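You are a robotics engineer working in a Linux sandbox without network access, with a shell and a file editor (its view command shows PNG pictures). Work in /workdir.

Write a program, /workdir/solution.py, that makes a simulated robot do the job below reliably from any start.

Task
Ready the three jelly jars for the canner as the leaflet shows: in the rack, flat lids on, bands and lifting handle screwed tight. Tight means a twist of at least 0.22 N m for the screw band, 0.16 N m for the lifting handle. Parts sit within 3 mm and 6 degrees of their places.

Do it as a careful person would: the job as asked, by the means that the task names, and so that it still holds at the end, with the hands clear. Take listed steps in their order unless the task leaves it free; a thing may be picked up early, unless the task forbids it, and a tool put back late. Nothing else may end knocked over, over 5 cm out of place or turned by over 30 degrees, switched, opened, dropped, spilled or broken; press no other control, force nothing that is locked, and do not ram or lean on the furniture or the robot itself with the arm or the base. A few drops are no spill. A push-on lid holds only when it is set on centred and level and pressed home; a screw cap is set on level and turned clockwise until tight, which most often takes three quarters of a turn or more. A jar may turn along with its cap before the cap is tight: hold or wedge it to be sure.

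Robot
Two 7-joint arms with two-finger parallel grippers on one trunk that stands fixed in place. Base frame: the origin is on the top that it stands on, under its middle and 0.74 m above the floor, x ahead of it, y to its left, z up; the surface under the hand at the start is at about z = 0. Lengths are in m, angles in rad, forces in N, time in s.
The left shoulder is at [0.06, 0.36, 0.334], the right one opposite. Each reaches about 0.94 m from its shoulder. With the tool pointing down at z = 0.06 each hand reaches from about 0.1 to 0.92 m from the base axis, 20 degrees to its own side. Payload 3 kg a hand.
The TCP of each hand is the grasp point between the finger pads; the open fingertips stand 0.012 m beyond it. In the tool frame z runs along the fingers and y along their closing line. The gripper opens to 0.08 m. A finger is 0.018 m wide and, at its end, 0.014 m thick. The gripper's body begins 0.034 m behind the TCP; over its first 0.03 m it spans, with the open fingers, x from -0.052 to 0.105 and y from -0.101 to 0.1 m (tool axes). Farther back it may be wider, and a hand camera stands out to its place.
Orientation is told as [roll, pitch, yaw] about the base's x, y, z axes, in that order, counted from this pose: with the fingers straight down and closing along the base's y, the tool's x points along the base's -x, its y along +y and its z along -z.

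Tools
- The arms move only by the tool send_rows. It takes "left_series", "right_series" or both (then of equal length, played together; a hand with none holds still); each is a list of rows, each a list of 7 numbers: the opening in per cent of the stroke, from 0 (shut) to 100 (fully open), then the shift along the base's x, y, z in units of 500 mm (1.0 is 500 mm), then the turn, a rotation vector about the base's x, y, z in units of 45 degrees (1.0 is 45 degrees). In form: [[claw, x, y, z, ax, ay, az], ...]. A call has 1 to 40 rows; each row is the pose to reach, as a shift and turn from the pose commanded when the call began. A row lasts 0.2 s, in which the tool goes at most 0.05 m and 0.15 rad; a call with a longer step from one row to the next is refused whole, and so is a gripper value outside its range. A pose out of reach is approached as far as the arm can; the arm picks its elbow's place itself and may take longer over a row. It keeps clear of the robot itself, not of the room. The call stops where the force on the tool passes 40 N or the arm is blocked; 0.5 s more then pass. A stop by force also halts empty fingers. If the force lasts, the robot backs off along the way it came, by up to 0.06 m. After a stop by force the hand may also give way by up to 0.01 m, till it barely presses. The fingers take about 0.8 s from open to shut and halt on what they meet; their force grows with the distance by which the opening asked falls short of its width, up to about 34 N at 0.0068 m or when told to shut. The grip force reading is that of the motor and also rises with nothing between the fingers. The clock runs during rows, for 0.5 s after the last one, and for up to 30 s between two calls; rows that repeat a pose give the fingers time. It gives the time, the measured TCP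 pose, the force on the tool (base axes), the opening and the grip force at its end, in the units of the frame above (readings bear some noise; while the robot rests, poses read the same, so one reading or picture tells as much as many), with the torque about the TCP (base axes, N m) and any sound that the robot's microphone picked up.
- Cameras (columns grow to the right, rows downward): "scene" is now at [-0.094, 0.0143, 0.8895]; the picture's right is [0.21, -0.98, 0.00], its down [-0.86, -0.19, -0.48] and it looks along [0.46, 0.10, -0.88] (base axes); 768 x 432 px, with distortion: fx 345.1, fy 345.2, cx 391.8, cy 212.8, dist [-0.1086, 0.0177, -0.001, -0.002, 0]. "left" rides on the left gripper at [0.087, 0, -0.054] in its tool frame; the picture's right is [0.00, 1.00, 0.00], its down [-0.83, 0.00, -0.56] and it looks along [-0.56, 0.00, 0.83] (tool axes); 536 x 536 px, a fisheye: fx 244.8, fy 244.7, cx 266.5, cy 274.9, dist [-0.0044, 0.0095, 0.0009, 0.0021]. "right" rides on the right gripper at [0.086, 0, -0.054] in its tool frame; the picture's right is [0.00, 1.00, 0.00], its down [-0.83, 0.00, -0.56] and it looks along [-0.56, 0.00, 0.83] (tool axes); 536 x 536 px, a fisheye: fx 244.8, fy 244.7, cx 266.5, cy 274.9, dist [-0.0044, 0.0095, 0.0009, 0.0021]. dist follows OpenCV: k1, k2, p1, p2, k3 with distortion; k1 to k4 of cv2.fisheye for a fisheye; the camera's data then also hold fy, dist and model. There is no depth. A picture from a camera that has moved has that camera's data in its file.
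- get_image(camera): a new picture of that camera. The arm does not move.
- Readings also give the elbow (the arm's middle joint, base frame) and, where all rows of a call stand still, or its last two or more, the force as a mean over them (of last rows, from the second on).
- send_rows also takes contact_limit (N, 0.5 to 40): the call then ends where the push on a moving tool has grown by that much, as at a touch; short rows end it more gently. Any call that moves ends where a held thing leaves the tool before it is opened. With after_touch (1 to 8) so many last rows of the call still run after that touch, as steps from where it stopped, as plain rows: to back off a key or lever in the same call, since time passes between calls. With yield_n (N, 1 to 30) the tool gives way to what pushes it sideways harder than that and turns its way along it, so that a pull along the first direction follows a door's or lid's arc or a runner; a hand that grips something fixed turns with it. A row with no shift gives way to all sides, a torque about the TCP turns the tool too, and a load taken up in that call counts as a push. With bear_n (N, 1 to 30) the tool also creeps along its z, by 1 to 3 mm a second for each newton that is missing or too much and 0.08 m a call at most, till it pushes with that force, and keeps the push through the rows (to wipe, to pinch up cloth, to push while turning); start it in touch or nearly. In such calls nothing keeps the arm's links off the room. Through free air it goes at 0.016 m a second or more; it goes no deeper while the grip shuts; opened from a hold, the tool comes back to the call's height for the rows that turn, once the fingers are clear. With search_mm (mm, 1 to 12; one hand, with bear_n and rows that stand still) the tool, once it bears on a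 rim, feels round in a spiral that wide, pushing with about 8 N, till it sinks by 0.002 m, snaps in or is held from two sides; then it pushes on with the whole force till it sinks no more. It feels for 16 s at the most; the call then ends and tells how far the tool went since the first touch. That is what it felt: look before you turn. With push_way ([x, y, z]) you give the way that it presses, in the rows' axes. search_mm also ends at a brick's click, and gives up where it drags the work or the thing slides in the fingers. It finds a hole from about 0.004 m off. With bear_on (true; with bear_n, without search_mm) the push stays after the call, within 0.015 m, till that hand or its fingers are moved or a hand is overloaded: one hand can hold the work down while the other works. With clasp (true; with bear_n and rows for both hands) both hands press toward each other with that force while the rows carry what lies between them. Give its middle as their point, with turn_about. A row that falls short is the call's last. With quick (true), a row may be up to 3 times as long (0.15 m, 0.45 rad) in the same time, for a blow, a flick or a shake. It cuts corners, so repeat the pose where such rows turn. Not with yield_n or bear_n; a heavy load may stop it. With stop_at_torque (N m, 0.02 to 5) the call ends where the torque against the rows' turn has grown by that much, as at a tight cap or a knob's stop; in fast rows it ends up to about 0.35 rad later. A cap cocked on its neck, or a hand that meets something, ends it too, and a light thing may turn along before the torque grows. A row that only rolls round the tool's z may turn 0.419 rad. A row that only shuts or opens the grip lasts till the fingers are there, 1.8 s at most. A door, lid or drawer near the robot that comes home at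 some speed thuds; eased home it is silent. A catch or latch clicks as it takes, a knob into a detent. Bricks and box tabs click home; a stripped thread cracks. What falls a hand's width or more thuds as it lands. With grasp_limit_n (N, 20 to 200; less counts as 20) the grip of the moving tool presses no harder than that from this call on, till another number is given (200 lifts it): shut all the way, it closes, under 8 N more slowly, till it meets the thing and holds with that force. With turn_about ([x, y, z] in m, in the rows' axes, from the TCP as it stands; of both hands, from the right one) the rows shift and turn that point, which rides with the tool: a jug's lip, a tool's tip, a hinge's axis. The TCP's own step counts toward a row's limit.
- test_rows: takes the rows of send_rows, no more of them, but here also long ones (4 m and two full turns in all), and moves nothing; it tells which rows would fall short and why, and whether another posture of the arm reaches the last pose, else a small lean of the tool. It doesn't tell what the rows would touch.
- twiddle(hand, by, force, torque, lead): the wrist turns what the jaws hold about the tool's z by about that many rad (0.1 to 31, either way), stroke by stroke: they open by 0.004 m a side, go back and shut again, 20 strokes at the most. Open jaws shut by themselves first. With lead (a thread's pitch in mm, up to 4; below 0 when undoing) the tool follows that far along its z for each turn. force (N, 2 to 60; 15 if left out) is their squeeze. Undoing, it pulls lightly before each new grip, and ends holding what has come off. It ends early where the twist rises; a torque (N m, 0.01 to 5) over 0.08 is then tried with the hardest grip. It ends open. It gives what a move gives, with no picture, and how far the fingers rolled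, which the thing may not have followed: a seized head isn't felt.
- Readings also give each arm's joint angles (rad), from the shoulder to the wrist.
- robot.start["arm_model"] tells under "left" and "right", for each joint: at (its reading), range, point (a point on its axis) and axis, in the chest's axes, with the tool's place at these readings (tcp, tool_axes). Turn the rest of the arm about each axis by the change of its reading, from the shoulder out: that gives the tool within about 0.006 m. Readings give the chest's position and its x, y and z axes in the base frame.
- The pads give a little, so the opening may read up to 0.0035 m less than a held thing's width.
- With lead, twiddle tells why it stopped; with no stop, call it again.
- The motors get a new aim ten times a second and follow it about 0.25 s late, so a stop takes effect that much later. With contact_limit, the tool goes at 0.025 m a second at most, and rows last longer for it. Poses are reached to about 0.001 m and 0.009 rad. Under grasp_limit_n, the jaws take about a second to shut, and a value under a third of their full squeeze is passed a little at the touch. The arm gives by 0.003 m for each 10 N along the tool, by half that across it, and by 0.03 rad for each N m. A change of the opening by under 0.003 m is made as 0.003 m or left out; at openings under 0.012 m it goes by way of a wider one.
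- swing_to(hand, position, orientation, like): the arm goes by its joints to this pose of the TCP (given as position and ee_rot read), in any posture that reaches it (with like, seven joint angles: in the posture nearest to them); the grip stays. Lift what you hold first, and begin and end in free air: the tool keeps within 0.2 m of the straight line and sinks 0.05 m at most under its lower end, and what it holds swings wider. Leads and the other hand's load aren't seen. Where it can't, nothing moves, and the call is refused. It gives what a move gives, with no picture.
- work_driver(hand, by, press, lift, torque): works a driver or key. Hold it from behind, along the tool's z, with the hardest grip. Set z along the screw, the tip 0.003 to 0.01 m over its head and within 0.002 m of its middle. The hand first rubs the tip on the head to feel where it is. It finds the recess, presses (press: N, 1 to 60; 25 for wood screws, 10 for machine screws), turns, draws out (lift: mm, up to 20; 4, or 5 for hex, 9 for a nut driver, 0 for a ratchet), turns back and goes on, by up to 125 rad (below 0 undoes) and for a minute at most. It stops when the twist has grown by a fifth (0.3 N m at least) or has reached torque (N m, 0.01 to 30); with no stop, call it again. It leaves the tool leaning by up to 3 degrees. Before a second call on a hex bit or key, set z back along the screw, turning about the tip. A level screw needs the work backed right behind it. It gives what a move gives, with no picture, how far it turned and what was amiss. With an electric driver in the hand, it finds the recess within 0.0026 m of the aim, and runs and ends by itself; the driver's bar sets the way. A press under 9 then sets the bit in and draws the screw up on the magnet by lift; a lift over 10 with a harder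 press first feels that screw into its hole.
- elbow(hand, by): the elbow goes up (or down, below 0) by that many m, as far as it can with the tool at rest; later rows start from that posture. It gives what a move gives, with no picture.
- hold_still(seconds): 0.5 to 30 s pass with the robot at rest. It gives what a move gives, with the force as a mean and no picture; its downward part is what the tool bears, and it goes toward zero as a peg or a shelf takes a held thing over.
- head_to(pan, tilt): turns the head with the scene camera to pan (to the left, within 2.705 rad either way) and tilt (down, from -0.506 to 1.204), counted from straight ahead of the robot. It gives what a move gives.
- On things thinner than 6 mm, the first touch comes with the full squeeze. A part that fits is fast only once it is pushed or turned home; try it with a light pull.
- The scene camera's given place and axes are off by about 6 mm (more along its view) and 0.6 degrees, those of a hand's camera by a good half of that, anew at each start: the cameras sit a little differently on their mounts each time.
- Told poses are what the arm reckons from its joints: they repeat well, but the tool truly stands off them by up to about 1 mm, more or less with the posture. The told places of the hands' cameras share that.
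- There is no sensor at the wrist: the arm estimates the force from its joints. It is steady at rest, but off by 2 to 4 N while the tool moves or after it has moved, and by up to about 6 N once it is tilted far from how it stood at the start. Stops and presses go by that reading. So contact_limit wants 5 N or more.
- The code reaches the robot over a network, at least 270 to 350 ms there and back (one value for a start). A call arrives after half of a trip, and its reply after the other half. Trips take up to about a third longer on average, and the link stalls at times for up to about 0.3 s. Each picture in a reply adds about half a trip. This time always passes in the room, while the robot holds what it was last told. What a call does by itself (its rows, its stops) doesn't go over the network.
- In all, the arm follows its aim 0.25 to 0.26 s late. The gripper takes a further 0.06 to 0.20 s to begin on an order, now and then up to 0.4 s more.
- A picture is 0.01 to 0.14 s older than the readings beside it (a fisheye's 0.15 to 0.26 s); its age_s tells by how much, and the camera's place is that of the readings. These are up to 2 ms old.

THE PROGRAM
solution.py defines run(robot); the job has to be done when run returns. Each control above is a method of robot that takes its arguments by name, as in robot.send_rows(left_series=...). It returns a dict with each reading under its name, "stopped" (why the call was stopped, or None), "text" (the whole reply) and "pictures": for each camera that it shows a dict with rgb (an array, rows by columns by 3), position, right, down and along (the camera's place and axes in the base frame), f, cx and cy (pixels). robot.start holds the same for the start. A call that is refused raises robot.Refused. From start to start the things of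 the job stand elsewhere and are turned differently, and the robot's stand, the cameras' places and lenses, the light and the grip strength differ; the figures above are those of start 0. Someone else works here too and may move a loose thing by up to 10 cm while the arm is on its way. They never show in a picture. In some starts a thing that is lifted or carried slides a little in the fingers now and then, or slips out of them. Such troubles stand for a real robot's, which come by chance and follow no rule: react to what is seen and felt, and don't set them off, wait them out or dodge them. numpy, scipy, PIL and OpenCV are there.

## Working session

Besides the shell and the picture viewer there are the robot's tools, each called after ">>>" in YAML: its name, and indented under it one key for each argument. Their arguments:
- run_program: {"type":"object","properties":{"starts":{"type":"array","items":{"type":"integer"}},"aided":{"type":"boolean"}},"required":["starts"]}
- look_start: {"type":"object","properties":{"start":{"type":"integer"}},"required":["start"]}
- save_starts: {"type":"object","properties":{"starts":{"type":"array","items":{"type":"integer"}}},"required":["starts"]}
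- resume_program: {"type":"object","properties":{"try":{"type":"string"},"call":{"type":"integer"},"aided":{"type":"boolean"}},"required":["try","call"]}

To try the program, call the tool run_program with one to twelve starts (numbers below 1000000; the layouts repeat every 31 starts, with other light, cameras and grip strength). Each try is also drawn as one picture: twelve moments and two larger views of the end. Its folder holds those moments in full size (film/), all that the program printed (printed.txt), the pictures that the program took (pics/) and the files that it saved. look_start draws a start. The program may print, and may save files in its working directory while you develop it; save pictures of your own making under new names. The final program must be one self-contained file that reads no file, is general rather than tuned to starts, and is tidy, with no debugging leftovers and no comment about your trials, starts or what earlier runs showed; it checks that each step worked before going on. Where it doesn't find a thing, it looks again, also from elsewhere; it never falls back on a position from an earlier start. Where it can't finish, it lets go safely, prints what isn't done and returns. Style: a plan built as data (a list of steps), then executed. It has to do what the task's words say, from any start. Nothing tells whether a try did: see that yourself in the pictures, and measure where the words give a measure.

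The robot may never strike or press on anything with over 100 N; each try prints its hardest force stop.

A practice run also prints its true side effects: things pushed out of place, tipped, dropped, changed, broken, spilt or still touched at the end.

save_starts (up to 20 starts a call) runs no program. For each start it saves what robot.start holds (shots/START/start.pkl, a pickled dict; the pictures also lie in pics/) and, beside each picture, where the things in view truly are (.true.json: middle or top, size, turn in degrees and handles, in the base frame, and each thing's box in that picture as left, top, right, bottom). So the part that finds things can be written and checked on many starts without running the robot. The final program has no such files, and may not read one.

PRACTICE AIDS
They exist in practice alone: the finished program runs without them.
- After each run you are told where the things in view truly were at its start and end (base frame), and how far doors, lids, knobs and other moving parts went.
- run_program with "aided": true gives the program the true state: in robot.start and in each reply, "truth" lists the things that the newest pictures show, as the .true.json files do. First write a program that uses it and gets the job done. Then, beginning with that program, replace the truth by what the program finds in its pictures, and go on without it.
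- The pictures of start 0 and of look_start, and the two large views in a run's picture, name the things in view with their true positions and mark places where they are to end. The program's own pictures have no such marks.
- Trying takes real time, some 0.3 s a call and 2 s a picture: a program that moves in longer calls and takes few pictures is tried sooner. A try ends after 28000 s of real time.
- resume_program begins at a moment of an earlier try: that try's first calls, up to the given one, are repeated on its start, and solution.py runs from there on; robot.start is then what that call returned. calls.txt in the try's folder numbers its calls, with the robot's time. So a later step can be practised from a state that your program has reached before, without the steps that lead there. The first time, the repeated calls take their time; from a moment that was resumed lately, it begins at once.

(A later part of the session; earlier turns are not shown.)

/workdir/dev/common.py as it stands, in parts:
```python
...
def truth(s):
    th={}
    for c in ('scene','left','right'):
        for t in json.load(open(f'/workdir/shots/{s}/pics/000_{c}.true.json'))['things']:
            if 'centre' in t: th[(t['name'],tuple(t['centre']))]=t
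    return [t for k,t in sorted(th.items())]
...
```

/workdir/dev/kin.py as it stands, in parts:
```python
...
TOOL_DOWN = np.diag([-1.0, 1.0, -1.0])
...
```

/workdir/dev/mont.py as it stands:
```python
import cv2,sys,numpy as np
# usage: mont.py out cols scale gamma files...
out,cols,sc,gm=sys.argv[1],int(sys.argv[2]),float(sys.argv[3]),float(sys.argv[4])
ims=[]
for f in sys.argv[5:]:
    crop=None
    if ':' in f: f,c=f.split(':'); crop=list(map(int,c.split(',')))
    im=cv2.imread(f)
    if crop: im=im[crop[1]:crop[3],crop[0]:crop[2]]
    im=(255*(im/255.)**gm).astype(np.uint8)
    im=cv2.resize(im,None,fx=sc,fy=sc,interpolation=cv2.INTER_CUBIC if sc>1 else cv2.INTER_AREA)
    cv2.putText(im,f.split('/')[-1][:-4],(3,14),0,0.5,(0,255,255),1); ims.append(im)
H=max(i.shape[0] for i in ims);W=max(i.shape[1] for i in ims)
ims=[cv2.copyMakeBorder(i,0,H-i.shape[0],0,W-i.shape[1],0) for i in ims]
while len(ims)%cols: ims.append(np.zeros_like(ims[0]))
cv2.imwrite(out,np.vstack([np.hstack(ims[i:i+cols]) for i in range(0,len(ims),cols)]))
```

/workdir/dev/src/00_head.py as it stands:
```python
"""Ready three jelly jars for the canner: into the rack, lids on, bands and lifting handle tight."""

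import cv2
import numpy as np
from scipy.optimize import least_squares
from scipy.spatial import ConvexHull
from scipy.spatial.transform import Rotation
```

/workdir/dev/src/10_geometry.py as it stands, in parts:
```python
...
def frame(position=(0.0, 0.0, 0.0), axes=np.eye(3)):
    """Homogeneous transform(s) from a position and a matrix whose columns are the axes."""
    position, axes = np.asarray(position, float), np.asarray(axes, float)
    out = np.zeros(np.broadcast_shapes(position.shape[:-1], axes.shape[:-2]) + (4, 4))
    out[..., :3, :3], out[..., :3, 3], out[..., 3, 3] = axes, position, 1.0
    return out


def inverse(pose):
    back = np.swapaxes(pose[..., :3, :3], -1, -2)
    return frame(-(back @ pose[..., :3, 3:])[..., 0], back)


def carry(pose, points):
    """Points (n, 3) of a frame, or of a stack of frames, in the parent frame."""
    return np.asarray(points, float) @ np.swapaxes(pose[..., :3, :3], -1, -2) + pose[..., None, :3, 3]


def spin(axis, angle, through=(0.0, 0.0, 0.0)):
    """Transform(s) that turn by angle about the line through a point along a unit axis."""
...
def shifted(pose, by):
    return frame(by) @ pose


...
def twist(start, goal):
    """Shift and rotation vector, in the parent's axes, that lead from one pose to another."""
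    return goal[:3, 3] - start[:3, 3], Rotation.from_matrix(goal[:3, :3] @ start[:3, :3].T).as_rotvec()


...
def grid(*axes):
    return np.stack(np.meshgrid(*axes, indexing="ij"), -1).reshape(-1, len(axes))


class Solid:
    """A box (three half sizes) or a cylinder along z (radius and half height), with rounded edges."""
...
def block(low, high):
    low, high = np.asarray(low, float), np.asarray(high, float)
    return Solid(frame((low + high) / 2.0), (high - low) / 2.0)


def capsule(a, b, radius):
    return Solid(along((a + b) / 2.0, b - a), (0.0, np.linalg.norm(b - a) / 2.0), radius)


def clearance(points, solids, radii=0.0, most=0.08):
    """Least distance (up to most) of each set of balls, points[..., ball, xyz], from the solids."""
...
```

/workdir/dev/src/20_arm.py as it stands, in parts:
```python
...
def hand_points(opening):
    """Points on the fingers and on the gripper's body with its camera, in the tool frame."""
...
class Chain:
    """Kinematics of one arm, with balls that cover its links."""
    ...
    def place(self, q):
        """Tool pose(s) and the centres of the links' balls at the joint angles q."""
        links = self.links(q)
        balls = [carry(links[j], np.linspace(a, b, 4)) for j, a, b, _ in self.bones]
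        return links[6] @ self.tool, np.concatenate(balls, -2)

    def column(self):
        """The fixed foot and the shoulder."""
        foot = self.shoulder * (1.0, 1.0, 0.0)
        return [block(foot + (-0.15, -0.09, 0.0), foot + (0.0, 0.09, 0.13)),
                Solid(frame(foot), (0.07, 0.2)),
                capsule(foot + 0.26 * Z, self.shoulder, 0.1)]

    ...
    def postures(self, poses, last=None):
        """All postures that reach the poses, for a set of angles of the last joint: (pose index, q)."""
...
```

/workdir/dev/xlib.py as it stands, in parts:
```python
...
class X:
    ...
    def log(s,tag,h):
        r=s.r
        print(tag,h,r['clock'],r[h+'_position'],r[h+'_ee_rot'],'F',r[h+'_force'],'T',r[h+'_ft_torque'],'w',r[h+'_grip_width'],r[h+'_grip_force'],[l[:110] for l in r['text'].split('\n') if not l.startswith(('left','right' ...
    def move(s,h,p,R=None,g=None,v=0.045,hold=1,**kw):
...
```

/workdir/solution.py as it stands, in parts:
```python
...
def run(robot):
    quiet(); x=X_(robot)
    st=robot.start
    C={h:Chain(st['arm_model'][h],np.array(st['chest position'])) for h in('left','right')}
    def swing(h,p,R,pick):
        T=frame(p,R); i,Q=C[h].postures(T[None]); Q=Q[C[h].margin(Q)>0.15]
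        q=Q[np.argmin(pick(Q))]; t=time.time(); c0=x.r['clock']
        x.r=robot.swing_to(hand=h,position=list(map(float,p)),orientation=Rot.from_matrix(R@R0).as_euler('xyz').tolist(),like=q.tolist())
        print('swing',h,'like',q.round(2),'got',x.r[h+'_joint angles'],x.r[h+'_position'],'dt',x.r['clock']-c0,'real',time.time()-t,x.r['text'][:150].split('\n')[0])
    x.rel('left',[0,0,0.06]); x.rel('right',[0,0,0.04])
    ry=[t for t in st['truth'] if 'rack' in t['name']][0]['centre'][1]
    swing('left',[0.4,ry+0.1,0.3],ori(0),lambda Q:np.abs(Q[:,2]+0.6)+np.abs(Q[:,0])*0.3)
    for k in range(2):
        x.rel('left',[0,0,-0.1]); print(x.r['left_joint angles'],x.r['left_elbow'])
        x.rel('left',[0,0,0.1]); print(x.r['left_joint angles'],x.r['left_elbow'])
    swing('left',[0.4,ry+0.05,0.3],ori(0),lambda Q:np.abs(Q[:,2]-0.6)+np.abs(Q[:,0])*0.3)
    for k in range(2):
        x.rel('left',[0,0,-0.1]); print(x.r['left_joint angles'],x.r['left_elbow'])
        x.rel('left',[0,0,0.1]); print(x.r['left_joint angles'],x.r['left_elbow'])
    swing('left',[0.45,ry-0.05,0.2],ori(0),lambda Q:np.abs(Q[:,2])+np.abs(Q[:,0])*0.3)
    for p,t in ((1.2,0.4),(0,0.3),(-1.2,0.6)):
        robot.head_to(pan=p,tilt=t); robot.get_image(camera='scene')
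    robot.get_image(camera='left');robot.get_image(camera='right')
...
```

View /workdir/dev/a.png

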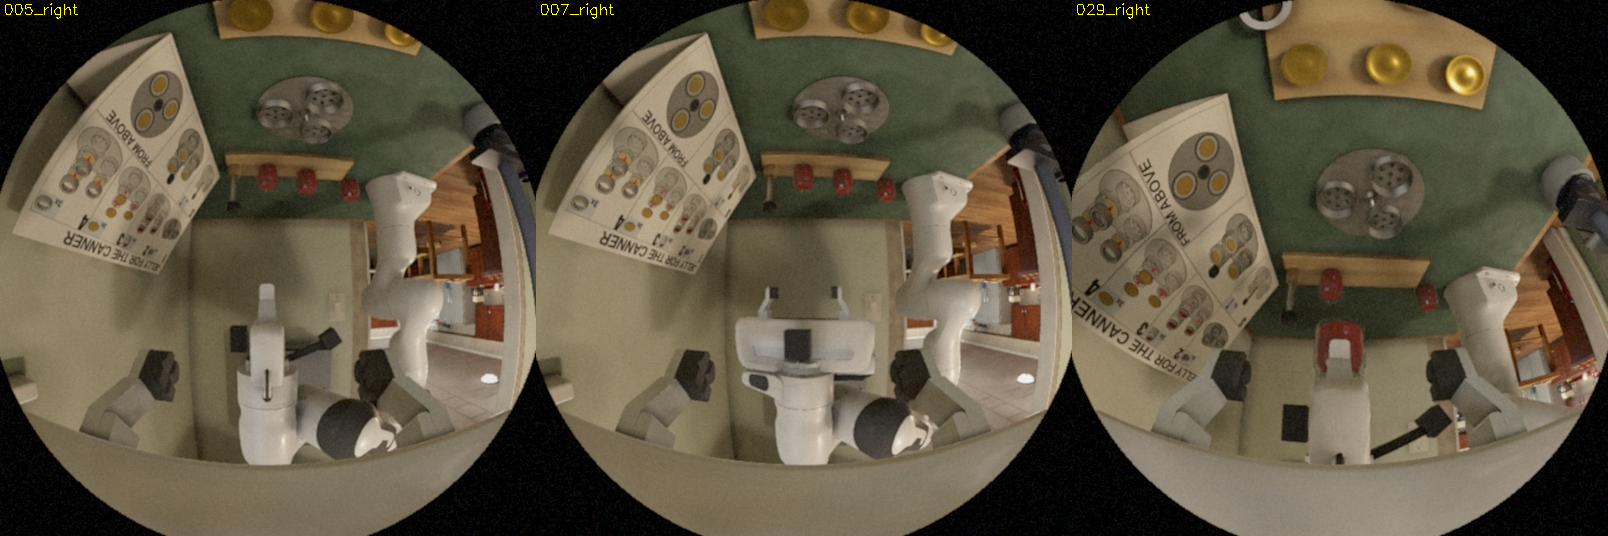

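```bash
cd /workdir/dev/src; cat > 30_camera.py <<'E'
# --------------------------------------------------------------------------- cameras

def camera_pose(picture):
    axes = np.transpose([picture["right"], picture["down"], picture["along"]])
    return frame(picture["position"], Rotation.from_matrix(axes).as_matrix())


class View:
    """A picture with its lens, the pose it was taken from and what of the robot stood in it."""

    def __init__(self, picture, pose=None, tool=None, opening=STROKE):
        self.rgb = np.asarray(picture["rgb"], np.float32)
        self.pose = camera_pose(picture) if pose is None else pose
        self.tool, self.opening = tool, opening
        self.focal = np.array([picture["f"], picture["fy"]])
        self.middle = np.array([picture["cx"], picture["cy"]])
        self.dist, self.fisheye = np.asarray(picture["dist"], float), picture["model"] == "fisheye"

    @property
    def eye(self):
        return self.pose[:3, 3]

    def project(self, points):
        """Pixels of points in the base frame; those behind the lens fall outside the picture."""
        local, k = (points - self.eye) @ self.pose[:3, :3], self.dist
        if self.fisheye:
            off = np.hypot(local[..., 0], local[..., 1]) + 1e-12
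            angle = np.arctan2(off, local[..., 2])
            bent = angle * np.polyval([*k[::-1], 1.0], angle ** 2)
            return local[..., :2] * (bent / off)[..., None] * self.focal + self.middle
        x, y = np.moveaxis(local[..., :2] / np.maximum(local[..., 2:], 1e-6), -1, 0)
        r2 = x * x + y * y
        gain = np.polyval([k[4], k[1], k[0], 1.0], r2)
        flat = np.stack([x * gain + 2 * k[2] * x * y + k[3] * (r2 + 2 * x * x),
                         y * gain + k[2] * (r2 + 2 * y * y) + 2 * k[3] * x * y], -1)
        return np.clip(flat, -9.0, 9.0) * self.focal + self.middle


E
cat > 05_const.py <<'E'
# --------------------------------------------------------------------------- sizes (m)

STROKE = 0.08
ROW_SHIFT, ROW_TURN = 0.5, np.pi / 4.0

E
cat > 50_hand.py <<'E'
# --------------------------------------------------------------------------- one arm at work

class Trouble(Exception):
    """A step did not work out as planned."""


class Hand:
    """Moves one arm clear of everything known, and keeps its last readings."""

    def __init__(self, robot, side, world):
        self.robot, self.side, self.world = robot, side, world
        self.chain = Chain(robot.start["arm_model"][side], np.array(robot.start["chest position"]))
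        self.other = None
        self.opening = STROKE
        self.load = None
        self.parked = False
        self.read(robot.start)
        self.mount = inverse(self.pose) @ camera_pose(robot.start["pictures"][side])

    def read(self, reply):
        side = self.side
        axes = Rotation.from_euler("xyz", reply[side + "_ee_rot"]).as_matrix() @ TOOL_DOWN
        self.pose = frame(reply[side + "_position"], axes)
        self.q = np.array(reply[side + "_joint angles"], float)
        self.force = np.array(reply[side + "_force"], float)
        self.torque = np.array(reply[side + "_ft_torque"], float)
        self.width = reply[side + "_grip_width"]
        self.stopped = reply["stopped"]
        log("  ", side, reply["clock"], self.pose[:3, 3], "F", self.force, "T", self.torque, "w", self.width, "q", self.q.round(2), self.stopped or "", [l for l in reply["text"].split("\n") if not l.startswith(("left", "right", "chest", "head", "clock"))] or "")  # dev

    # ---- planning

    def surroundings(self, without=()):
        return self.world.solids(without) + self.other.chain.solids(self.other.q)

    def tool_gap(self, poses, solids, opening=None, load=None):
        """Clearance of the gripper, and of the points of a load, at each pose."""
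        points = hand_points(max(self.width, self.opening) if opening is None else opening)
        if load is not None:
            points = np.vstack([points, load])
        return clearance(carry(poses, points), solids + self.chain.column())

    def arm_gap(self, q, solids):
        balls, radii = self.chain.place(q)[1], self.chain.radii
        return np.minimum(clearance(balls, solids, radii), clearance(balls[..., 8:, :], self.chain.column(), radii[8:]))

    def rank(self, poses, costs, solids, start=None, last=None):
        """The poses in reach, best first, each with its best posture: (cost, pose index, q)."""
        start = self.q if start is None else start
        index, q = self.chain.postures(poses, last)
        margin = self.chain.margin(q)
        index, q, margin = index[margin > 0.1], q[margin > 0.1], margin[margin > 0.1]
        cost = (np.broadcast_to(costs, len(poses))[index] + 8.0 * np.maximum(0.4 - margin, 0.0)
                + 0.5 * np.abs(q[:, 2]) + 0.4 * np.abs(q[:, 4]) + np.abs(q - start) @ (0.3, 0.3, 0.3, 0.3, 0.2, 0.2, 0.1))
        best = np.argsort(cost)[:2500]
        index, q, gap = index[best], q[best], self.arm_gap(q[best], solids)
        cost = np.where(gap > 0.005, cost[best] + 30.0 * np.maximum(0.05 - gap, 0.0), np.inf)
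        order = np.argsort(cost)
        first = order[np.sort(np.unique(index[order], return_index=True)[1])]
        return [(cost[k], index[k], q[k]) for k in first if np.isfinite(cost[k])]

    def follow(self, q, poses, solids):
        """The posture after moving the tool on through the poses; None if the arm cannot."""
        for pose in poses:
            near = self.chain.postures(pose[None], q[6] + np.linspace(-0.5, 0.5, 101))[1]
            if not len(near):
                return None
            steps = np.linalg.norm(near - q, axis=1)
            q = near[np.argmin(steps)]
            if steps.min() > 0.7 or self.chain.margin(q) < 0.06 or self.arm_gap(q[None], solids)[0] < 0.0:
                return None
        return q

    def path_gap(self, postures, solids):
        """Least clearance on the way through the postures; the ends may be as tight as they are."""
        q = np.vstack([np.linspace(a, b, int(np.abs(b - a).max() / 0.06) + 3) for a, b in zip(postures, postures[1:])])
        tools = self.chain.place(q)[0]
        gaps = np.stack([self.tool_gap(tools, solids, load=self.load) - 0.02,
                         self.tool_gap(tools, [TRAVEL_FLOOR], load=self.load),
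                         self.arm_gap(q, solids) - 0.01])
        from_start, to_end = (np.linalg.norm(q - end, axis=1) for end in (q[0], q[-1]))
        allowed = np.minimum(np.minimum(gaps[:, :1], 0.0) + 0.02 * np.minimum(from_start, 0.0), np.minimum(gaps[:, -1:], 0.0))
        return (gaps - allowed).min() + 0.003

    def route(self, goal):
        """Postures that lead from here to the goal posture; None if there is no clear way."""
        solids = self.surroundings()
        if self.path_gap([self.q, goal], solids) > 0.0:
            return [goal]
        chance = np.random.default_rng(0)
        share = chance.uniform(0.2, 0.8, (160, 1))
        detour = chance.normal(size=(160, 7)) * np.linspace(0.12, 0.7, 160)[:, None]
        for via in self.q + share * (goal - self.q) + detour:
            if (self.chain.margin(via) > 0.12 and self.arm_gap(via[None], solids)[0] > 0.01
                    and self.path_gap([self.q, via, goal], solids) > 0.0):
                return [via, goal]
        return None

    # ---- moving

    def swing(self, pose, q):
        orientation = Rotation.from_matrix(pose[:3, :3] @ TOOL_DOWN).as_euler("xyz")
        log("swing", self.side, pose[:3, 3], q.round(2))  # dev
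        self.read(self.robot.swing_to(hand=self.side, position=pose[:3, 3].tolist(),
                                      orientation=orientation.tolist(), like=q.tolist()))
        self.parked = False

    def travel(self, pose, q):
        """Goes through free air to a pose in the given posture; tells whether it got there."""
        route = self.route(q)
        if route is None:
            log("no route")  # dev
            return False
        for leg in route:
            start = self.q
            parts = int(np.ceil(np.abs(leg - start)[:6].max() / 1.4)) or 1
            for via in np.linspace(start, leg, parts + 1)[1:]:
                try:
                    self.swing(pose if np.allclose(via, q) else self.chain.place(via)[0], via)
                except self.robot.Refused as why:
                    log("refused", why)  # dev
                    return False
                if self.stopped:
                    raise Trouble(f"the {self.side} arm was stopped on its way: {self.stopped}")
        shift, turn = twist(self.pose, pose)
        return np.linalg.norm(shift) < 0.01 and np.linalg.norm(turn) < 0.05

    def go_to_best(self, poses, costs=0.0, without=(), gap=0.02):
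        """Travels to the best of the poses that is clear and in reach; its index, or None."""
        solids = self.surroundings(without)
        clear = np.flatnonzero(self.tool_gap(poses, solids, load=self.load) > gap)
        for _, k, q in self.rank(poses[clear], np.broadcast_to(costs, len(poses))[clear], solids)[:5]:
            if self.travel(poses[clear[k]], q):
                return clear[k]
        return None

    def send(self, shifts, turns, **options):
        """Sends rows, given as shifts and rotation vectors from the present pose."""
        claw = np.full((len(shifts), 1), 100.0 * self.opening / STROKE)
        rows = np.hstack([claw, np.asarray(shifts) / ROW_SHIFT, np.asarray(turns) / ROW_TURN])
        self.read(self.robot.send_rows(**{self.side + "_series": rows.tolist()}, **options))
        self.parked = False

    def glide(self, pose, pace=0.03, opening=None, **options):
        """Moves the tool straight to a pose, by at most pace metres a row."""
        self.opening = self.opening if opening is None else opening
        shift, turn = twist(self.pose, pose)
        count = min(int(max(np.linalg.norm(shift) / pace, np.linalg.norm(turn) / 0.12)) + 1, 39)
        shares = np.append(np.arange(1, count + 1) / count, 1.0)[:, None]
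        self.send(shares * shift, shares * turn, **options)

    def rise(self, by, **options):
        self.glide(shifted(self.pose, by * Z), **options)

    def set_fingers(self, opening):
        self.opening = opening
        self.send(np.zeros((2, 3)), np.zeros((2, 3)))

    def look(self):
        picture = self.robot.get_image(camera=self.side)["pictures"][self.side]
        return View(picture, self.pose @ self.mount, self.pose, self.width)

    def look_from(self, target, distance, heading, leeway=1.0):
        """A picture of a point, looking along about the given heading; None if there is no such place."""
        headings = heading + np.linspace(-leeway, leeway, 9)
        leans = np.radians([0.0, 15.0, 30.0, -15.0])
        sight = self.mount[:3, 3] + distance * self.mount[:3, 2]
        poses = (frame(target) @ spin(Z, headings)[:, None] @ spin(Y, leans) @ frame(axes=TOOL_DOWN) @ frame(-sight))
        costs = 1.5 * np.abs(headings - heading)[:, None] + 1.5 * np.abs(leans)
        if self.go_to_best(poses.reshape(-1, 4, 4), costs.ravel()) is None:
            return None
        return self.look()

    def park(self):
        """Waits out at its own side, with the hand high."""
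        if not self.parked:
            out = np.sign(self.chain.shoulder[1])
            spots = grid((0.36, 0.44), out * np.array([0.56, 0.48, 0.4, 0.32, 0.24]), (0.34,))
            poses = frame(spots, TOOL_DOWN)[:, None] @ spin(Z, np.radians([-90.0, 0.0, 90.0]))
            costs = np.repeat(-12.0 * np.abs(spots[:, 1]), 3)
            self.parked = self.go_to_best(poses.reshape(-1, 4, 4), costs, gap=0.04) is not None


E
cat > 40_world.py <<'E'
# --------------------------------------------------------------------------- what stands on the table

TABLE = block((-1.0, -2.0, -1.0), (2.0, 2.0, 0.0))
TRAVEL_FLOOR = block((-1.0, -2.0, -1.0), (2.0, 2.0, 0.08))
MAST = capsule(np.zeros(3), np.array([-0.1, 0.0, 0.9]), 0.06)


def room_solids(far, left):
    """The walls at the table's far and left edges, with the window sill and the breaker box."""
    return [block((far, -2.0, 0.0), (far + 1.0, 2.0, 2.0)),
            block((far - 0.06, -2.0, 0.2), (far + 1.0, left - 0.7, 2.0)),
            block((-1.0, left, 0.0), (2.0, left + 1.0, 2.0)),
            block((far - 0.58, left - 0.085, 0.47), (far - 0.26, left + 1.0, 2.0)),
            block((far - 0.56, left - 0.115, 0.65), (far - 0.51, left + 1.0, 0.82))]


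E
cat > /workdir/dev/build.py <<'E'
import sys,glob,re,os
# build.py out [final] [extra files...]
out=sys.argv[1]; final='final' in sys.argv[2:]
extra=[a for a in sys.argv[2:] if a.endswith('.py')]
skip=[a[1:] for a in sys.argv[2:] if a.startswith('-')]
src=''
for f in sorted(glob.glob('/workdir/dev/src/[0-9]*.py')):
    if any(os.path.basename(f).startswith(s) for s in skip): continue
    src+=open(f).read()
    if f.endswith('00_head.py') and not final: src+=open('/workdir/dev/src/devlog.py').read()
for f in extra: src+=open(f).read()
if final:
    src='\n'.join(l for l in src.split('\n') if not l.rstrip().endswith('# dev'))
    src=src.replace(' as why:',':')
open(out,'w').write(src.rstrip('\n')+'\n')
E
cat > devlog.py <<'E'
import time, pickle, os
np.set_printoptions(precision=4, suppress=True, linewidth=220)
_LOG = []
def log(*a):
    if not _LOG: _LOG.append(open('log.txt', 'w', buffering=1) if '/runs/' in os.getcwd() else open('/tmp/log.txt', 'w', buffering=1))
    print(*a, file=_LOG[0])

E
cat > /workdir/dev/survey.py <<'E'

class TW:
    def __init__(s,T):
        f=lambda n:[t for t in T if t['name'].endswith(n)]
        s.rack=np.array(f('rack')[0]['centre']); s.T=T; s.f=f
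        s.S=[TABLE,MAST]+room_solids(s.rack[0]+0.40,s.rack[1]+0.62)
        l=f('leaflet')[0]['centre']
        s.S.append(block((l[0]-0.06,l[1]-0.22,0),(l[0]+0.1,l[1]+0.22,0.27)))
        s.S.append(block((l[0]-0.1,l[1]-0.22,0),(l[0]+0.1,l[1]+0.22,0.12)))
        s.S.append(block((0.1,s.rack[1]-0.4,0),(0.6,s.rack[1]+0.4,0.03)))
        for t in f('jar')+f('handle'): s.S.append(Solid(frame(t['centre']),(0.001,0.001),0.042 if 'jar' in t['name'] else 0.062))
    def solids(s,without=()): return s.S
def run(robot):
    w=TW(robot.start['truth'])
    L,R=Hand(robot,'left',w),Hand(robot,'right',w); L.other,R.other=R,L
    rec=[]; seen={}
    def keep(tag,h,v):
        if v is None: log('NO VIEW',tag); return
        rec.append(dict(tag=tag,side=h.side,tool=h.pose,width=h.width,q=h.q,other=h.other.q,n=N[0]))
    N=[0]; gi=robot.get_image; pics=[]
    def get(camera):
        r=gi(camera=camera); pics.append({k:v for k,v in r['pictures'][camera].items()}); N[0]=len(pics)-1
        for t in r.get('truth') or []:
            if 'centre' in t: seen[(t['name'],round(t['centre'][0],2),round(t['centre'][1],2))]=t
        return r
    class P:
        def __getattr__(s,n): return get if n=='get_image' else getattr(robot,n)
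    L.robot=R.robot=P()
    for h in (L,R): h.rise(0.37-h.pose[2,3])
    R.park(); L.park(); log('parked',L.parked,R.parked)
    get('scene'); rec.append(dict(tag='scene',side='scene',n=N[0],q=L.q,other=R.q))
    c=w.rack*[1,1,0]
    for h,sg in ((L,1),(R,-1)):
        for a,d in ((-1.3,0.2),(0,0.3),(1.3,0.2)):
            keep('rack',h,h.look_from(c,d,a*sg-sg*0.5,0.4))
        for p,a in (((0.0,0.22),0.0),((0.0,0.24),-1.6),((-0.08,0.24),3.14)):
            keep('over',h,h.look_from(c+(p[0],sg*p[1],0),0.4,a*sg,0.8))
        w.T=list(seen.values()); f=lambda n:[t for t in w.T if t['name'].endswith(n)]
        for t in (f('jar')+f('handle') if sg>0 else f('band')+f('lid')[1:2]):
            p=np.array(t['centre']); a=np.arctan2(*(p-h.chain.shoulder)[1::-1])
            keep(t['name'],h,h.look_from(p,0.24,a+0.3,1.2))
            keep(t['name'],h,h.look_from(p,0.17,a-0.3,1.2))
        h.park()
    for r,p in zip(rec,pics): r['pic']=p
    pickle.dump(dict(rec=rec,truth=list(seen.values()),start={k:v for k,v in robot.start.items() if k!='truth'}),open('survey.pkl','wb'))
E
cd /workdir; python3 dev/build.py solution.py dev/survey.py
cat > dev/fake.py <<'E'
"""kinematic stand-in for the robot, for dry runs of the planner"""
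import sys,time; sys.path.insert(0,'/workdir/dev'); sys.path.insert(0,'/workdir')
from common import *
import solution as S
from solution import *
class Fake:
    class Refused(Exception): pass
    def __init__(s,n):
        s.start=start(n); s.start['truth']=truth(n); s.r=dict(s.start); s.r['text']=''; s.n=0
        s.C={h:Chain(s.start['arm_model'][h],np.array(s.start['chest position'])) for h in('left','right')}
    def put(s,h,T,q):
        s.r=dict(s.r); s.r[h+'_position']=T[:3,3].tolist(); s.r[h+'_ee_rot']=Rotation.from_matrix(T[:3,:3]@TOOL_DOWN).as_euler('xyz').tolist(); s.r[h+'_joint angles']=list(q); s.n+=1; return s.r
    def swing_to(s,hand,position,orientation,like):
        return s.put(hand,frame(position,Rotation.from_euler('xyz',orientation).as_matrix()@TOOL_DOWN),like)
    def send_rows(s,**k):
        h='left' if 'left_series' in k else 'right'; q=np.array(s.r[h+'_joint angles'])
        T0=frame(s.r[h+'_position'],Rotation.from_euler('xyz',s.r[h+'_ee_rot']).as_matrix()@TOOL_DOWN)
        for r in np.array(k[h+'_series']):
            T=frame(T0[:3,3]+r[1:4]*.5,Rotation.from_rotvec(r[4:]*np.pi/4).as_matrix()@T0[:3,:3])
            Q=s.C[h].postures(T[None],q[6]+np.linspace(-.6,.6,241))[1]
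            if len(Q): q=Q[np.argmin(np.linalg.norm(Q-q,axis=1))]
            else: S.log('FAKE no ik')
        s.r[h+'_grip_width']=r[0]*0.0008
        return s.put(h,T,q)
    def get_image(s,camera): return dict(pictures=s.start['pictures'],truth=s.start['truth'])
if __name__=='__main__':
    import os; os.chdir('/tmp')
    for n in map(int,sys.argv[1:]):
        t=time.time(); S.log('=====',n); f=Fake(n); S.run(f); print(n,f.n,round(time.time()-t,1))
E
python3 dev/fake.py 0 1 3 9 24; grep -c swing /tmp/log.txt; grep -E "===|NO|no |FAKE|parked" /tmp/log.txt
```

```text
0 34 1.0
1 39 1.2
3 36 1.0
9 41 1.2
24 40 2.8
180
===== 0
parked True True
NO VIEW currant jelly jar
NO VIEW currant jelly jar
===== 1
parked True True
===== 3
parked True True
===== 9
parked True True
===== 24
parked True True
no route
no route
no route
no route
no route
```

>>> run_program:
  starts: [1,3,24,4,18,27]
  aided: true

```text
start 1: the program ran to its end; ended at 108 s after 68 calls; force stops 0; side effects: none; picture: runs/018_start1/film.png
truly, at the start (base frame, m): canning rack middle [0.352, -0.11, 0.013], turned -90.0 degrees; currant jelly jar middle [0.261, 0.164, 0.031], turned -151.0 degrees; flat lid middle [0.287, -0.287, 0.029], turned -100.0 degrees; currant jelly jar middle [0.273, 0.046, 0.043], turned 49.0 degrees; flat lid middle [0.374, -0.303, 0.029], turned -100.0 degrees; currant jelly jar middle [0.424, 0.204, 0.027], turned -1.0 degrees; flat lid middle [0.46, -0.319, 0.029], turned -100.0 degrees; lifting handle middle [0.524, 0.063, 0.013], turned 170.0 degrees; screw band middle [0.25, -0.405, 0.02], turned -100.0 degrees; screw band middle [0.344, -0.418, 0.02], turned -105.0 degrees; screw band middle [0.445, -0.404, 0.02], turned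 -100.0 degrees; canning leaflet middle [0.636, -0.11, 0.133], turned -89.0 degrees; lid board middle [0.366, -0.346, 0.014], turned -100.0 degrees; yellow t-shirt middle [0.537, -0.585, 0.006], its own corners (two of the hem, then the upper outer ends) [[0.371, -0.709, 0.002], [0.703, -0.709, 0.002], [0.605, -0.606, 0.005], [0.468, -0.601, 0.005]], the middle of its top edge [0.537, -0.685, 0.006], 51% lying open; jar board middle [0.363, 0.085, 0.02], turned -89.0 degrees
truly, at the end (base frame, m): canning rack middle [0.352, -0.11, 0.013], turned -90.0 degrees; currant jelly jar middle [0.261, 0.164, 0.031], turned -151.0 degrees; flat lid middle [0.287, -0.287, 0.029], turned -100.0 degrees; currant jelly jar middle [0.273, 0.046, 0.043], turned 49.0 degrees; flat lid middle [0.374, -0.303, 0.029], turned -100.0 degrees; currant jelly jar middle [0.424, 0.204, 0.027], turned -1.0 degrees; flat lid middle [0.46, -0.319, 0.029], turned -100.0 degrees; lifting handle middle [0.524, 0.063, 0.013], turned 170.0 degrees; screw band middle [0.25, -0.405, 0.02], turned -100.0 degrees; screw band middle [0.344, -0.418, 0.02], turned -105.0 degrees; screw band middle [0.445, -0.404, 0.02], turned -100.0 degrees; yellow t-shirt middle [0.537, -0.585, 0.006], its own corners (two of the hem, then the upper outer ends) [[0.371, -0.709, 0.002], [0.703, -0.709, 0.002], [0.605, -0.606, 0.005], [0.468, -0.601, 0.005]], the middle of its top edge [0.537, -0.685, 0.006], 51% lying open; jar board middle [0.363, 0.085, 0.02], turned -89.0 degrees; lid board middle [0.366, -0.346, 0.014], turned -100.0 degrees

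start 3: the program ran to its end; ended at 102 s after 65 calls; force stops 0; side effects: none; picture: runs/018_start3/film.png
truly, at the start (base frame, m): canning rack middle [0.352, 0.19, 0.013], turned -90.0 degrees; currant jelly jar middle [0.232, 0.498, 0.027], turned 6.0 degrees; flat lid middle [0.263, 0.014, 0.029], turned -88.0 degrees; currant jelly jar middle [0.327, 0.463, 0.037], turned -110.0 degrees; flat lid middle [0.351, 0.017, 0.029], turned -88.0 degrees; currant jelly jar middle [0.421, 0.321, 0.038], turned -40.0 degrees; flat lid middle [0.438, 0.02, 0.029], turned -88.0 degrees; lifting handle middle [0.397, 0.431, 0.021], turned 32.0 degrees; screw band middle [0.265, -0.072, 0.02], turned -88.0 degrees; screw band middle [0.361, -0.088, 0.02], turned -76.0 degrees; screw band middle [0.47, -0.068, 0.02], turned 48.0 degrees; canning leaflet middle [0.625, 0.249, 0.133], turned -90.0 degrees; yellow t-shirt middle [0.537, -0.285, 0.006], its own corners (two of the hem, then the upper outer ends) [[0.371, -0.409, 0.002], [0.703, -0.409, 0.002], [0.605, -0.306, 0.005], [0.468, -0.301, 0.005]], the middle of its top edge [0.537, -0.385, 0.006], 51% lying open; jar board middle [0.362, 0.39, 0.02], turned -90.0 degrees; lid board middle [0.352, -0.026, 0.014], turned -88.0 degrees
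truly, at the end (base frame, m): canning rack middle [0.352, 0.19, 0.013], turned -90.0 degrees; currant jelly jar middle [0.232, 0.498, 0.027], turned 6.0 degrees; flat lid middle [0.263, 0.014, 0.029], turned -88.0 degrees; currant jelly jar middle [0.327, 0.463, 0.037], turned -110.0 degrees; flat lid middle [0.351, 0.017, 0.029], turned -88.0 degrees; currant jelly jar middle [0.421, 0.321, 0.038], turned -40.0 degrees; flat lid middle [0.438, 0.02, 0.029], turned -88.0 degrees; lifting handle middle [0.397, 0.431, 0.021], turned 32.0 degrees; screw band middle [0.265, -0.072, 0.02], turned -88.0 degrees; screw band middle [0.361, -0.088, 0.02], turned -76.0 degrees; screw band middle [0.47, -0.068, 0.02], turned 48.0 degrees; jar board middle [0.362, 0.39, 0.02], turned -90.0 degrees; yellow t-shirt middle [0.537, -0.285, 0.006], its own corners (two of the hem, then the upper outer ends) [[0.371, -0.409, 0.002], [0.703, -0.409, 0.002], [0.605, -0.306, 0.005], [0.468, -0.301, 0.005]], the middle of its top edge [0.537, -0.385, 0.006], 51% lying open; canning leaflet middle [0.625, 0.249, 0.133], turned -90.0 degrees

start 24: the program ran to its end; ended at 115 s after 71 calls; force stops 0; side effects: none; picture: runs/018_start24/film.png
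truly, at the start (base frame, m): canning rack middle [0.352, -0.11, 0.013], turned -90.0 degrees; currant jelly jar middle [0.19, 0.095, 0.037], turned -8.0 degrees; flat lid middle [0.288, -0.314, 0.029], turned -88.0 degrees; currant jelly jar middle [0.28, 0.101, 0.043], turned -60.0 degrees; flat lid middle [0.376, -0.311, 0.029], turned -88.0 degrees; currant jelly jar middle [0.415, 0.05, 0.043], turned -81.0 degrees; flat lid middle [0.464, -0.308, 0.029], turned -88.0 degrees; lifting handle middle [0.361, 0.152, 0.019], turned -1.0 degrees; screw band middle [0.246, -0.444, 0.014], turned -131.0 degrees; screw band middle [0.387, -0.429, 0.02], turned 2.0 degrees; screw band middle [0.465, -0.427, 0.02], turned -113.0 degrees; canning leaflet middle [0.63, -0.132, 0.133], turned -91.0 degrees; yellow t-shirt middle [0.537, -0.585, 0.006], its own corners (two of the hem, then the upper outer ends) [[0.371, -0.709, 0.002], [0.703, -0.709, 0.002], [0.605, -0.606, 0.005], [0.468, -0.601, 0.005]], the middle of its top edge [0.537, -0.685, 0.006], 51% lying open; lid board middle [0.377, -0.354, 0.014], turned -88.0 degrees; jar board middle [0.362, 0.09, 0.02], turned -90.0 degrees
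truly, at the end (base frame, m): canning rack middle [0.352, -0.11, 0.013], turned -90.0 degrees; currant jelly jar middle [0.19, 0.095, 0.037], turned -8.0 degrees; flat lid middle [0.288, -0.314, 0.029], turned -88.0 degrees; currant jelly jar middle [0.28, 0.101, 0.043], turned -60.0 degrees; flat lid middle [0.376, -0.311, 0.029], turned -88.0 degrees; currant jelly jar middle [0.415, 0.05, 0.043], turned -81.0 degrees; flat lid middle [0.464, -0.308, 0.029], turned -88.0 degrees; lifting handle middle [0.361, 0.152, 0.019], turned -1.0 degrees; screw band middle [0.246, -0.444, 0.014], turned -131.0 degrees; screw band middle [0.387, -0.429, 0.02], turned 2.0 degrees; screw band middle [0.465, -0.427, 0.02], turned -113.0 degrees; yellow t-shirt middle [0.537, -0.585, 0.006], its own corners (two of the hem, then the upper outer ends) [[0.371, -0.709, 0.002], [0.703, -0.709, 0.002], [0.605, -0.606, 0.005], [0.468, -0.601, 0.005]], the middle of its top edge [0.537, -0.685, 0.006], 51% lying open; jar board middle [0.362, 0.09, 0.02], turned -90.0 degrees; lid board middle [0.377, -0.354, 0.014], turned -88.0 degrees

start 4: the program ran to its end; ended at 98 s after 65 calls; force stops 0; side effects: none; picture: runs/018_start4/film.png
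truly, at the start (base frame, m): canning rack middle [0.352, 0.19, 0.013], turned -90.0 degrees; currant jelly jar middle [0.217, 0.473, 0.031], turned -115.0 degrees; flat lid middle [0.253, 0.013, 0.029], turned -86.0 degrees; currant jelly jar middle [0.325, 0.509, 0.027], turned 14.0 degrees; flat lid middle [0.341, 0.019, 0.029], turned -86.0 degrees; currant jelly jar middle [0.417, 0.502, 0.026], turned -170.0 degrees; flat lid middle [0.429, 0.025, 0.029], turned -86.0 degrees; lifting handle middle [0.51, 0.444, 0.019], turned -60.0 degrees; screw band middle [0.262, -0.119, 0.018], turned -180.0 degrees; screw band middle [0.347, -0.067, 0.02], turned -86.0 degrees; screw band middle [0.476, -0.089, 0.016], turned 75.0 degrees; canning leaflet middle [0.641, 0.18, 0.133], turned -90.0 degrees; yellow t-shirt middle [0.537, -0.285, 0.006], its own corners (two of the hem, then the upper outer ends) [[0.371, -0.409, 0.002], [0.703, -0.409, 0.002], [0.605, -0.306, 0.005], [0.468, -0.301, 0.005]], the middle of its top edge [0.537, -0.385, 0.006], 51% lying open; jar board middle [0.362, 0.39, 0.02], turned -90.0 degrees; lid board middle [0.344, -0.024, 0.014], turned -86.0 degrees
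truly, at the end (base frame, m): canning rack middle [0.352, 0.19, 0.013], turned -90.0 degrees; flat lid middle [0.253, 0.013, 0.029], turned -86.0 degrees; currant jelly jar middle [0.325, 0.509, 0.027], turned 14.0 degrees; flat lid middle [0.341, 0.019, 0.029], turned -86.0 degrees; currant jelly jar middle [0.417, 0.502, 0.026], turned -170.0 degrees; flat lid middle [0.429, 0.025, 0.029], turned -86.0 degrees; lifting handle middle [0.51, 0.444, 0.019], turned -60.0 degrees; screw band middle [0.262, -0.119, 0.018], turned -180.0 degrees; screw band middle [0.347, -0.067, 0.02], turned -86.0 degrees; screw band middle [0.476, -0.089, 0.016], turned 75.0 degrees; jar board middle [0.362, 0.39, 0.02], turned -90.0 degrees; yellow t-shirt middle [0.537, -0.285, 0.006], its own corners (two of the hem, then the upper outer ends) [[0.371, -0.409, 0.002], [0.703, -0.409, 0.002], [0.605, -0.306, 0.005], [0.468, -0.301, 0.005]], the middle of its top edge [0.537, -0.385, 0.006], 51% lying open

start 18: the program ran to its end; ended at 100 s after 66 calls; force stops 0; side effects: none; picture: runs/018_start18/film.png
truly, at the start (base frame, m): canning rack middle [0.352, -0.01, 0.013], turned -90.0 degrees; currant jelly jar middle [0.151, 0.153, 0.027], turned -85.0 degrees; flat lid middle [0.28, -0.203, 0.029], turned -99.0 degrees; currant jelly jar middle [0.315, 0.26, 0.038], turned 101.0 degrees; flat lid middle [0.367, -0.216, 0.029], turned -99.0 degrees; currant jelly jar middle [0.414, 0.19, 0.043], turned -90.0 degrees; flat lid middle [0.454, -0.229, 0.029], turned -99.0 degrees; lifting handle middle [0.495, 0.131, 0.019], turned -143.0 degrees; screw band middle [0.25, -0.325, 0.02], turned -100.0 degrees; screw band middle [0.359,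 -0.328, 0.02], turned -170.0 degrees; screw band middle [0.441, -0.314, 0.02], turned -99.0 degrees; canning leaflet middle [0.632, -0.01, 0.133], turned -90.0 degrees; lid board middle [0.36, -0.259, 0.014], turned -99.0 degrees; yellow t-shirt middle [0.537, -0.485, 0.006], its own corners (two of the hem, then the upper outer ends) [[0.371, -0.609, 0.002], [0.703, -0.609, 0.002], [0.605, -0.506, 0.005], [0.468, -0.501, 0.005]], the middle of its top edge [0.537, -0.585, 0.006], 51% lying open; jar board middle [0.362, 0.19, 0.02], turned -90.0 degrees
truly, at the end (base frame, m): canning rack middle [0.352, -0.01, 0.013], turned -90.0 degrees; currant jelly jar middle [0.151, 0.153, 0.027], turned -85.0 degrees; flat lid middle [0.28, -0.203, 0.029], turned -99.0 degrees; currant jelly jar middle [0.315, 0.26, 0.038], turned 101.0 degrees; flat lid middle [0.367, -0.216, 0.029], turned -99.0 degrees; currant jelly jar middle [0.414, 0.19, 0.043], turned -90.0 degrees; flat lid middle [0.454, -0.229, 0.029], turned -99.0 degrees; lifting handle middle [0.495, 0.131, 0.019], turned -143.0 degrees; screw band middle [0.25, -0.325, 0.02], turned -100.0 degrees; screw band middle [0.359, -0.328, 0.02], turned -170.0 degrees; screw band middle [0.441, -0.314, 0.02], turned -99.0 degrees; yellow t-shirt middle [0.537, -0.485, 0.006], its own corners (two of the hem, then the upper outer ends) [[0.371, -0.609, 0.002], [0.703, -0.609, 0.002], [0.605, -0.506, 0.005], [0.468, -0.501, 0.005]], the middle of its top edge [0.537, -0.585, 0.006], 51% lying open; jar board middle [0.362, 0.19, 0.02], turned -90.0 degrees

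start 27: the program ran to its end; ended at 106 s after 65 calls; force stops 0; side effects: none; picture: runs/018_start27/film.png
truly, at the start (base frame, m): canning rack middle [0.352, 0.19, 0.013], turned -90.0 degrees; flat lid middle [0.259, 0.002, 0.029], turned -88.0 degrees; currant jelly jar middle [0.307, 0.503, 0.026], turned 8.0 degrees; flat lid middle [0.347, 0.005, 0.029], turned -88.0 degrees; currant jelly jar middle [0.414, 0.39, 0.043], turned -90.0 degrees; flat lid middle [0.435, 0.009, 0.029], turned -88.0 degrees; lifting handle middle [0.315, 0.353, 0.021], turned -155.0 degrees; screw band middle [0.216, -0.128, 0.014], turned 125.0 degrees; screw band middle [0.32, -0.134, 0.016], turned 157.0 degrees; screw band middle [0.492, -0.096, 0.015], turned 179.0 degrees; canning leaflet middle [0.631, 0.281, 0.133], turned -91.0 degrees; yellow t-shirt middle [0.537, -0.285, 0.006], its own corners (two of the hem, then the upper outer ends) [[0.371, -0.409, 0.002], [0.703, -0.409, 0.002], [0.605, -0.306, 0.005], [0.468, -0.301, 0.005]], the middle of its top edge [0.537, -0.385, 0.006], 51% lying open; lid board middle [0.349, -0.037, 0.014], turned -88.0 degrees; jar board middle [0.362, 0.39, 0.02], turned -90.0 degrees
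truly, at the end (base frame, m): canning rack middle [0.352, 0.19, 0.013], turned -90.0 degrees; currant jelly jar middle [0.218, 0.505, 0.026], turned 0.0 degrees; flat lid middle [0.259, 0.002, 0.029], turned -88.0 degrees; currant jelly jar middle [0.307, 0.503, 0.026], turned 8.0 degrees; flat lid middle [0.347, 0.005, 0.029], turned -88.0 degrees; currant jelly jar middle [0.414, 0.39, 0.043], turned -90.0 degrees; flat lid middle [0.435, 0.009, 0.029], turned -88.0 degrees; lifting handle middle [0.315, 0.353, 0.021], turned -155.0 degrees; screw band middle [0.216, -0.128, 0.014], turned 125.0 degrees; screw band middle [0.32, -0.134, 0.016], turned 157.0 degrees; screw band middle [0.492, -0.096, 0.015], turned 179.0 degrees; jar board middle [0.362, 0.39, 0.02], turned -90.0 degrees; canning leaflet middle [0.631, 0.281, 0.133], turned -91.0 degrees; yellow t-shirt middle [0.537, -0.285, 0.006], its own corners (two of the hem, then the upper outer ends) [[0.371, -0.409, 0.002], [0.703, -0.409, 0.002], [0.605, -0.306, 0.005], [0.468, -0.301, 0.005]], the middle of its top edge [0.537, -0.385, 0.006], 51% lying open
```

```bash
cd /workdir; grep -E "NO|no |refus|parked" runs/018*/log.txt | cut -c1-260; cut -c1-200 runs/018_start3/log.txt | tail -24
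```

```text
runs/018_start1/log.txt:parked True True
runs/018_start18/log.txt:parked True True
runs/018_start24/log.txt:parked True True
runs/018_start27/log.txt:parked True True
runs/018_start3/log.txt:parked True True
runs/018_start4/log.txt:parked True True
swing right [ 0.2178 -0.0033  0.2783] [ 1.2  -0.41 -0.05  2.65 -0.02  0.91  1.37]
   right 70.3 [ 0.2171 -0.0037  0.2779] F [-0.2  0.3 -0.7] T [ 0.09 -0.08 -0.01] w 0.08 q [ 1.17 -0.42 -0.02  2.65 -0.01  0.9   1.36]  
swing right [ 0.3543 -0.1101  0.3042] [ 0.76 -0.35  0.03  2.5  -0.19  1.19 -0.73]
   right 74.6 [ 0.3547 -0.1104  0.3041] F [-0.4 -0.1 -1.3] T [ 0.14 -0.23 -0.14] w 0.08 q [ 0.76 -0.36  0.03  2.5  -0.2   1.19 -0.72]  
swing right [ 0.4062 -0.0765  0.2783] [ 0.74 -0.23 -0.06  2.48 -0.02  0.9  -2.24]
   right 78.1 [ 0.4061 -0.0765  0.2782] F [-0.3 -0.5 -0.2] T [ 0.13  0.01 -0.05] w 0.08 q [ 0.77 -0.23 -0.09  2.48 -0.02  0.9  -2.24]  
swing right [ 0.2757 -0.0417  0.1698] [ 0.9   0.08  0.12  2.4  -0.13  1.18 -0.14]
   right 82.4 [ 0.2757 -0.0418  0.1693] F [ 0.1  0.3 -1.2] T [ 0.08 -0.02 -0.05] w 0.08 q [ 0.84  0.08  0.19  2.4  -0.14  1.18 -0.14]  
swing right [ 0.2774 -0.0634  0.1068] [0.48 0.06 0.43 2.66 0.06 0.68 0.21]
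   right 84.6 [ 0.2771 -0.0634  0.107 ] F [-0.4 -0.9 -0.4] T [ 0.31  0.06 -0.02] w 0.08 q [0.5  0.06 0.41 2.66 0.07 0.68 0.2 ]  
swing right [ 0.3576 -0.095   0.173 ] [-0.06 -0.06  0.82  2.54 -0.03  0.89 -0.26]
   right 86.9 [ 0.3579 -0.0948  0.1725] F [-0.5  0.7 -1. ] T [ 0.12 -0.02  0.13] w 0.08 q [-0.01 -0.06  0.77  2.54 -0.04  0.89 -0.26]  
swing right [ 0.375  -0.0823  0.1068] [ 0.07  0.21  0.62  2.49 -0.09  0.74  0.32]
   right 89.1 [ 0.3749 -0.082   0.1065] F [-0.1 -0.1  0.7] T [ 0.21 -0.05 -0.02] w 0.08 q [ 0.06  0.21  0.62  2.49 -0.09  0.73  0.33]  
swing right [ 0.4658 -0.0746  0.173 ] [ 0.2   0.23  0.44  2.2  -0.2   1.   -0.14]
   right 91.2 [ 0.4657 -0.0746  0.1728] F [-0.6  0.5 -1. ] T [ 0.26 -0.17 -0.03] w 0.08 q [ 0.2   0.23  0.44  2.2  -0.2   1.   -0.14]  
swing right [ 0.4627 -0.0711  0.1078] [ 0.57  0.25  0.05  2.41 -0.03  0.47  0.32]
   right 93.4 [ 0.4628 -0.0707  0.1078] F [ 0.  -0.8 -1.2] T [ 0.27 -0.02  0.13] w 0.08 q [ 0.56  0.26  0.06  2.41 -0.03  0.48  0.32]  
swing right [ 0.3351 -0.0274  0.1748] [ 0.42 -0.07  0.47  2.62  0.06  0.59 -0.38]
   right 95.8 [ 0.335  -0.0271  0.1746] F [-0.9 -0.5 -0.3] T [ 0.1  -0.14  0.07] w 0.08 q [ 0.4  -0.08  0.48  2.62  0.06  0.59 -0.37]  
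swing right [0.3449 0.0119 0.1168] [ 0.84  0.17  0.07  2.51 -0.03  0.46  0.32]
   right 98.3 [0.3446 0.0122 0.1164] F [-0.4 -0.3 -0.3] T [ 0.18 -0.06  0.08] w 0.08 q [ 0.8   0.18  0.11  2.51 -0.05  0.46  0.34]  
swing right [ 0.44 -0.56  0.34] [-0.51 -0.36  0.03  2.43  0.01  1.07 -0.49]
   right 102.0 [ 0.4403 -0.5603  0.34  ] F [ 0.5  0.6 -1.2] T [ 0.18 -0.04 -0.1 ] w 0.08 q [-0.51 -0.36  0.03  2.44  0.01  1.07 -0.49]  
```

```bash
cd /workdir; python3 dev/mont.py dev/a.png 4 0.75 0.7 $(ls runs/018_start3/pics/*_left.png | tail -n +2 | head -14) runs/018_start3/pics/0[01]?_scene.png
```

```text
(no output)
```

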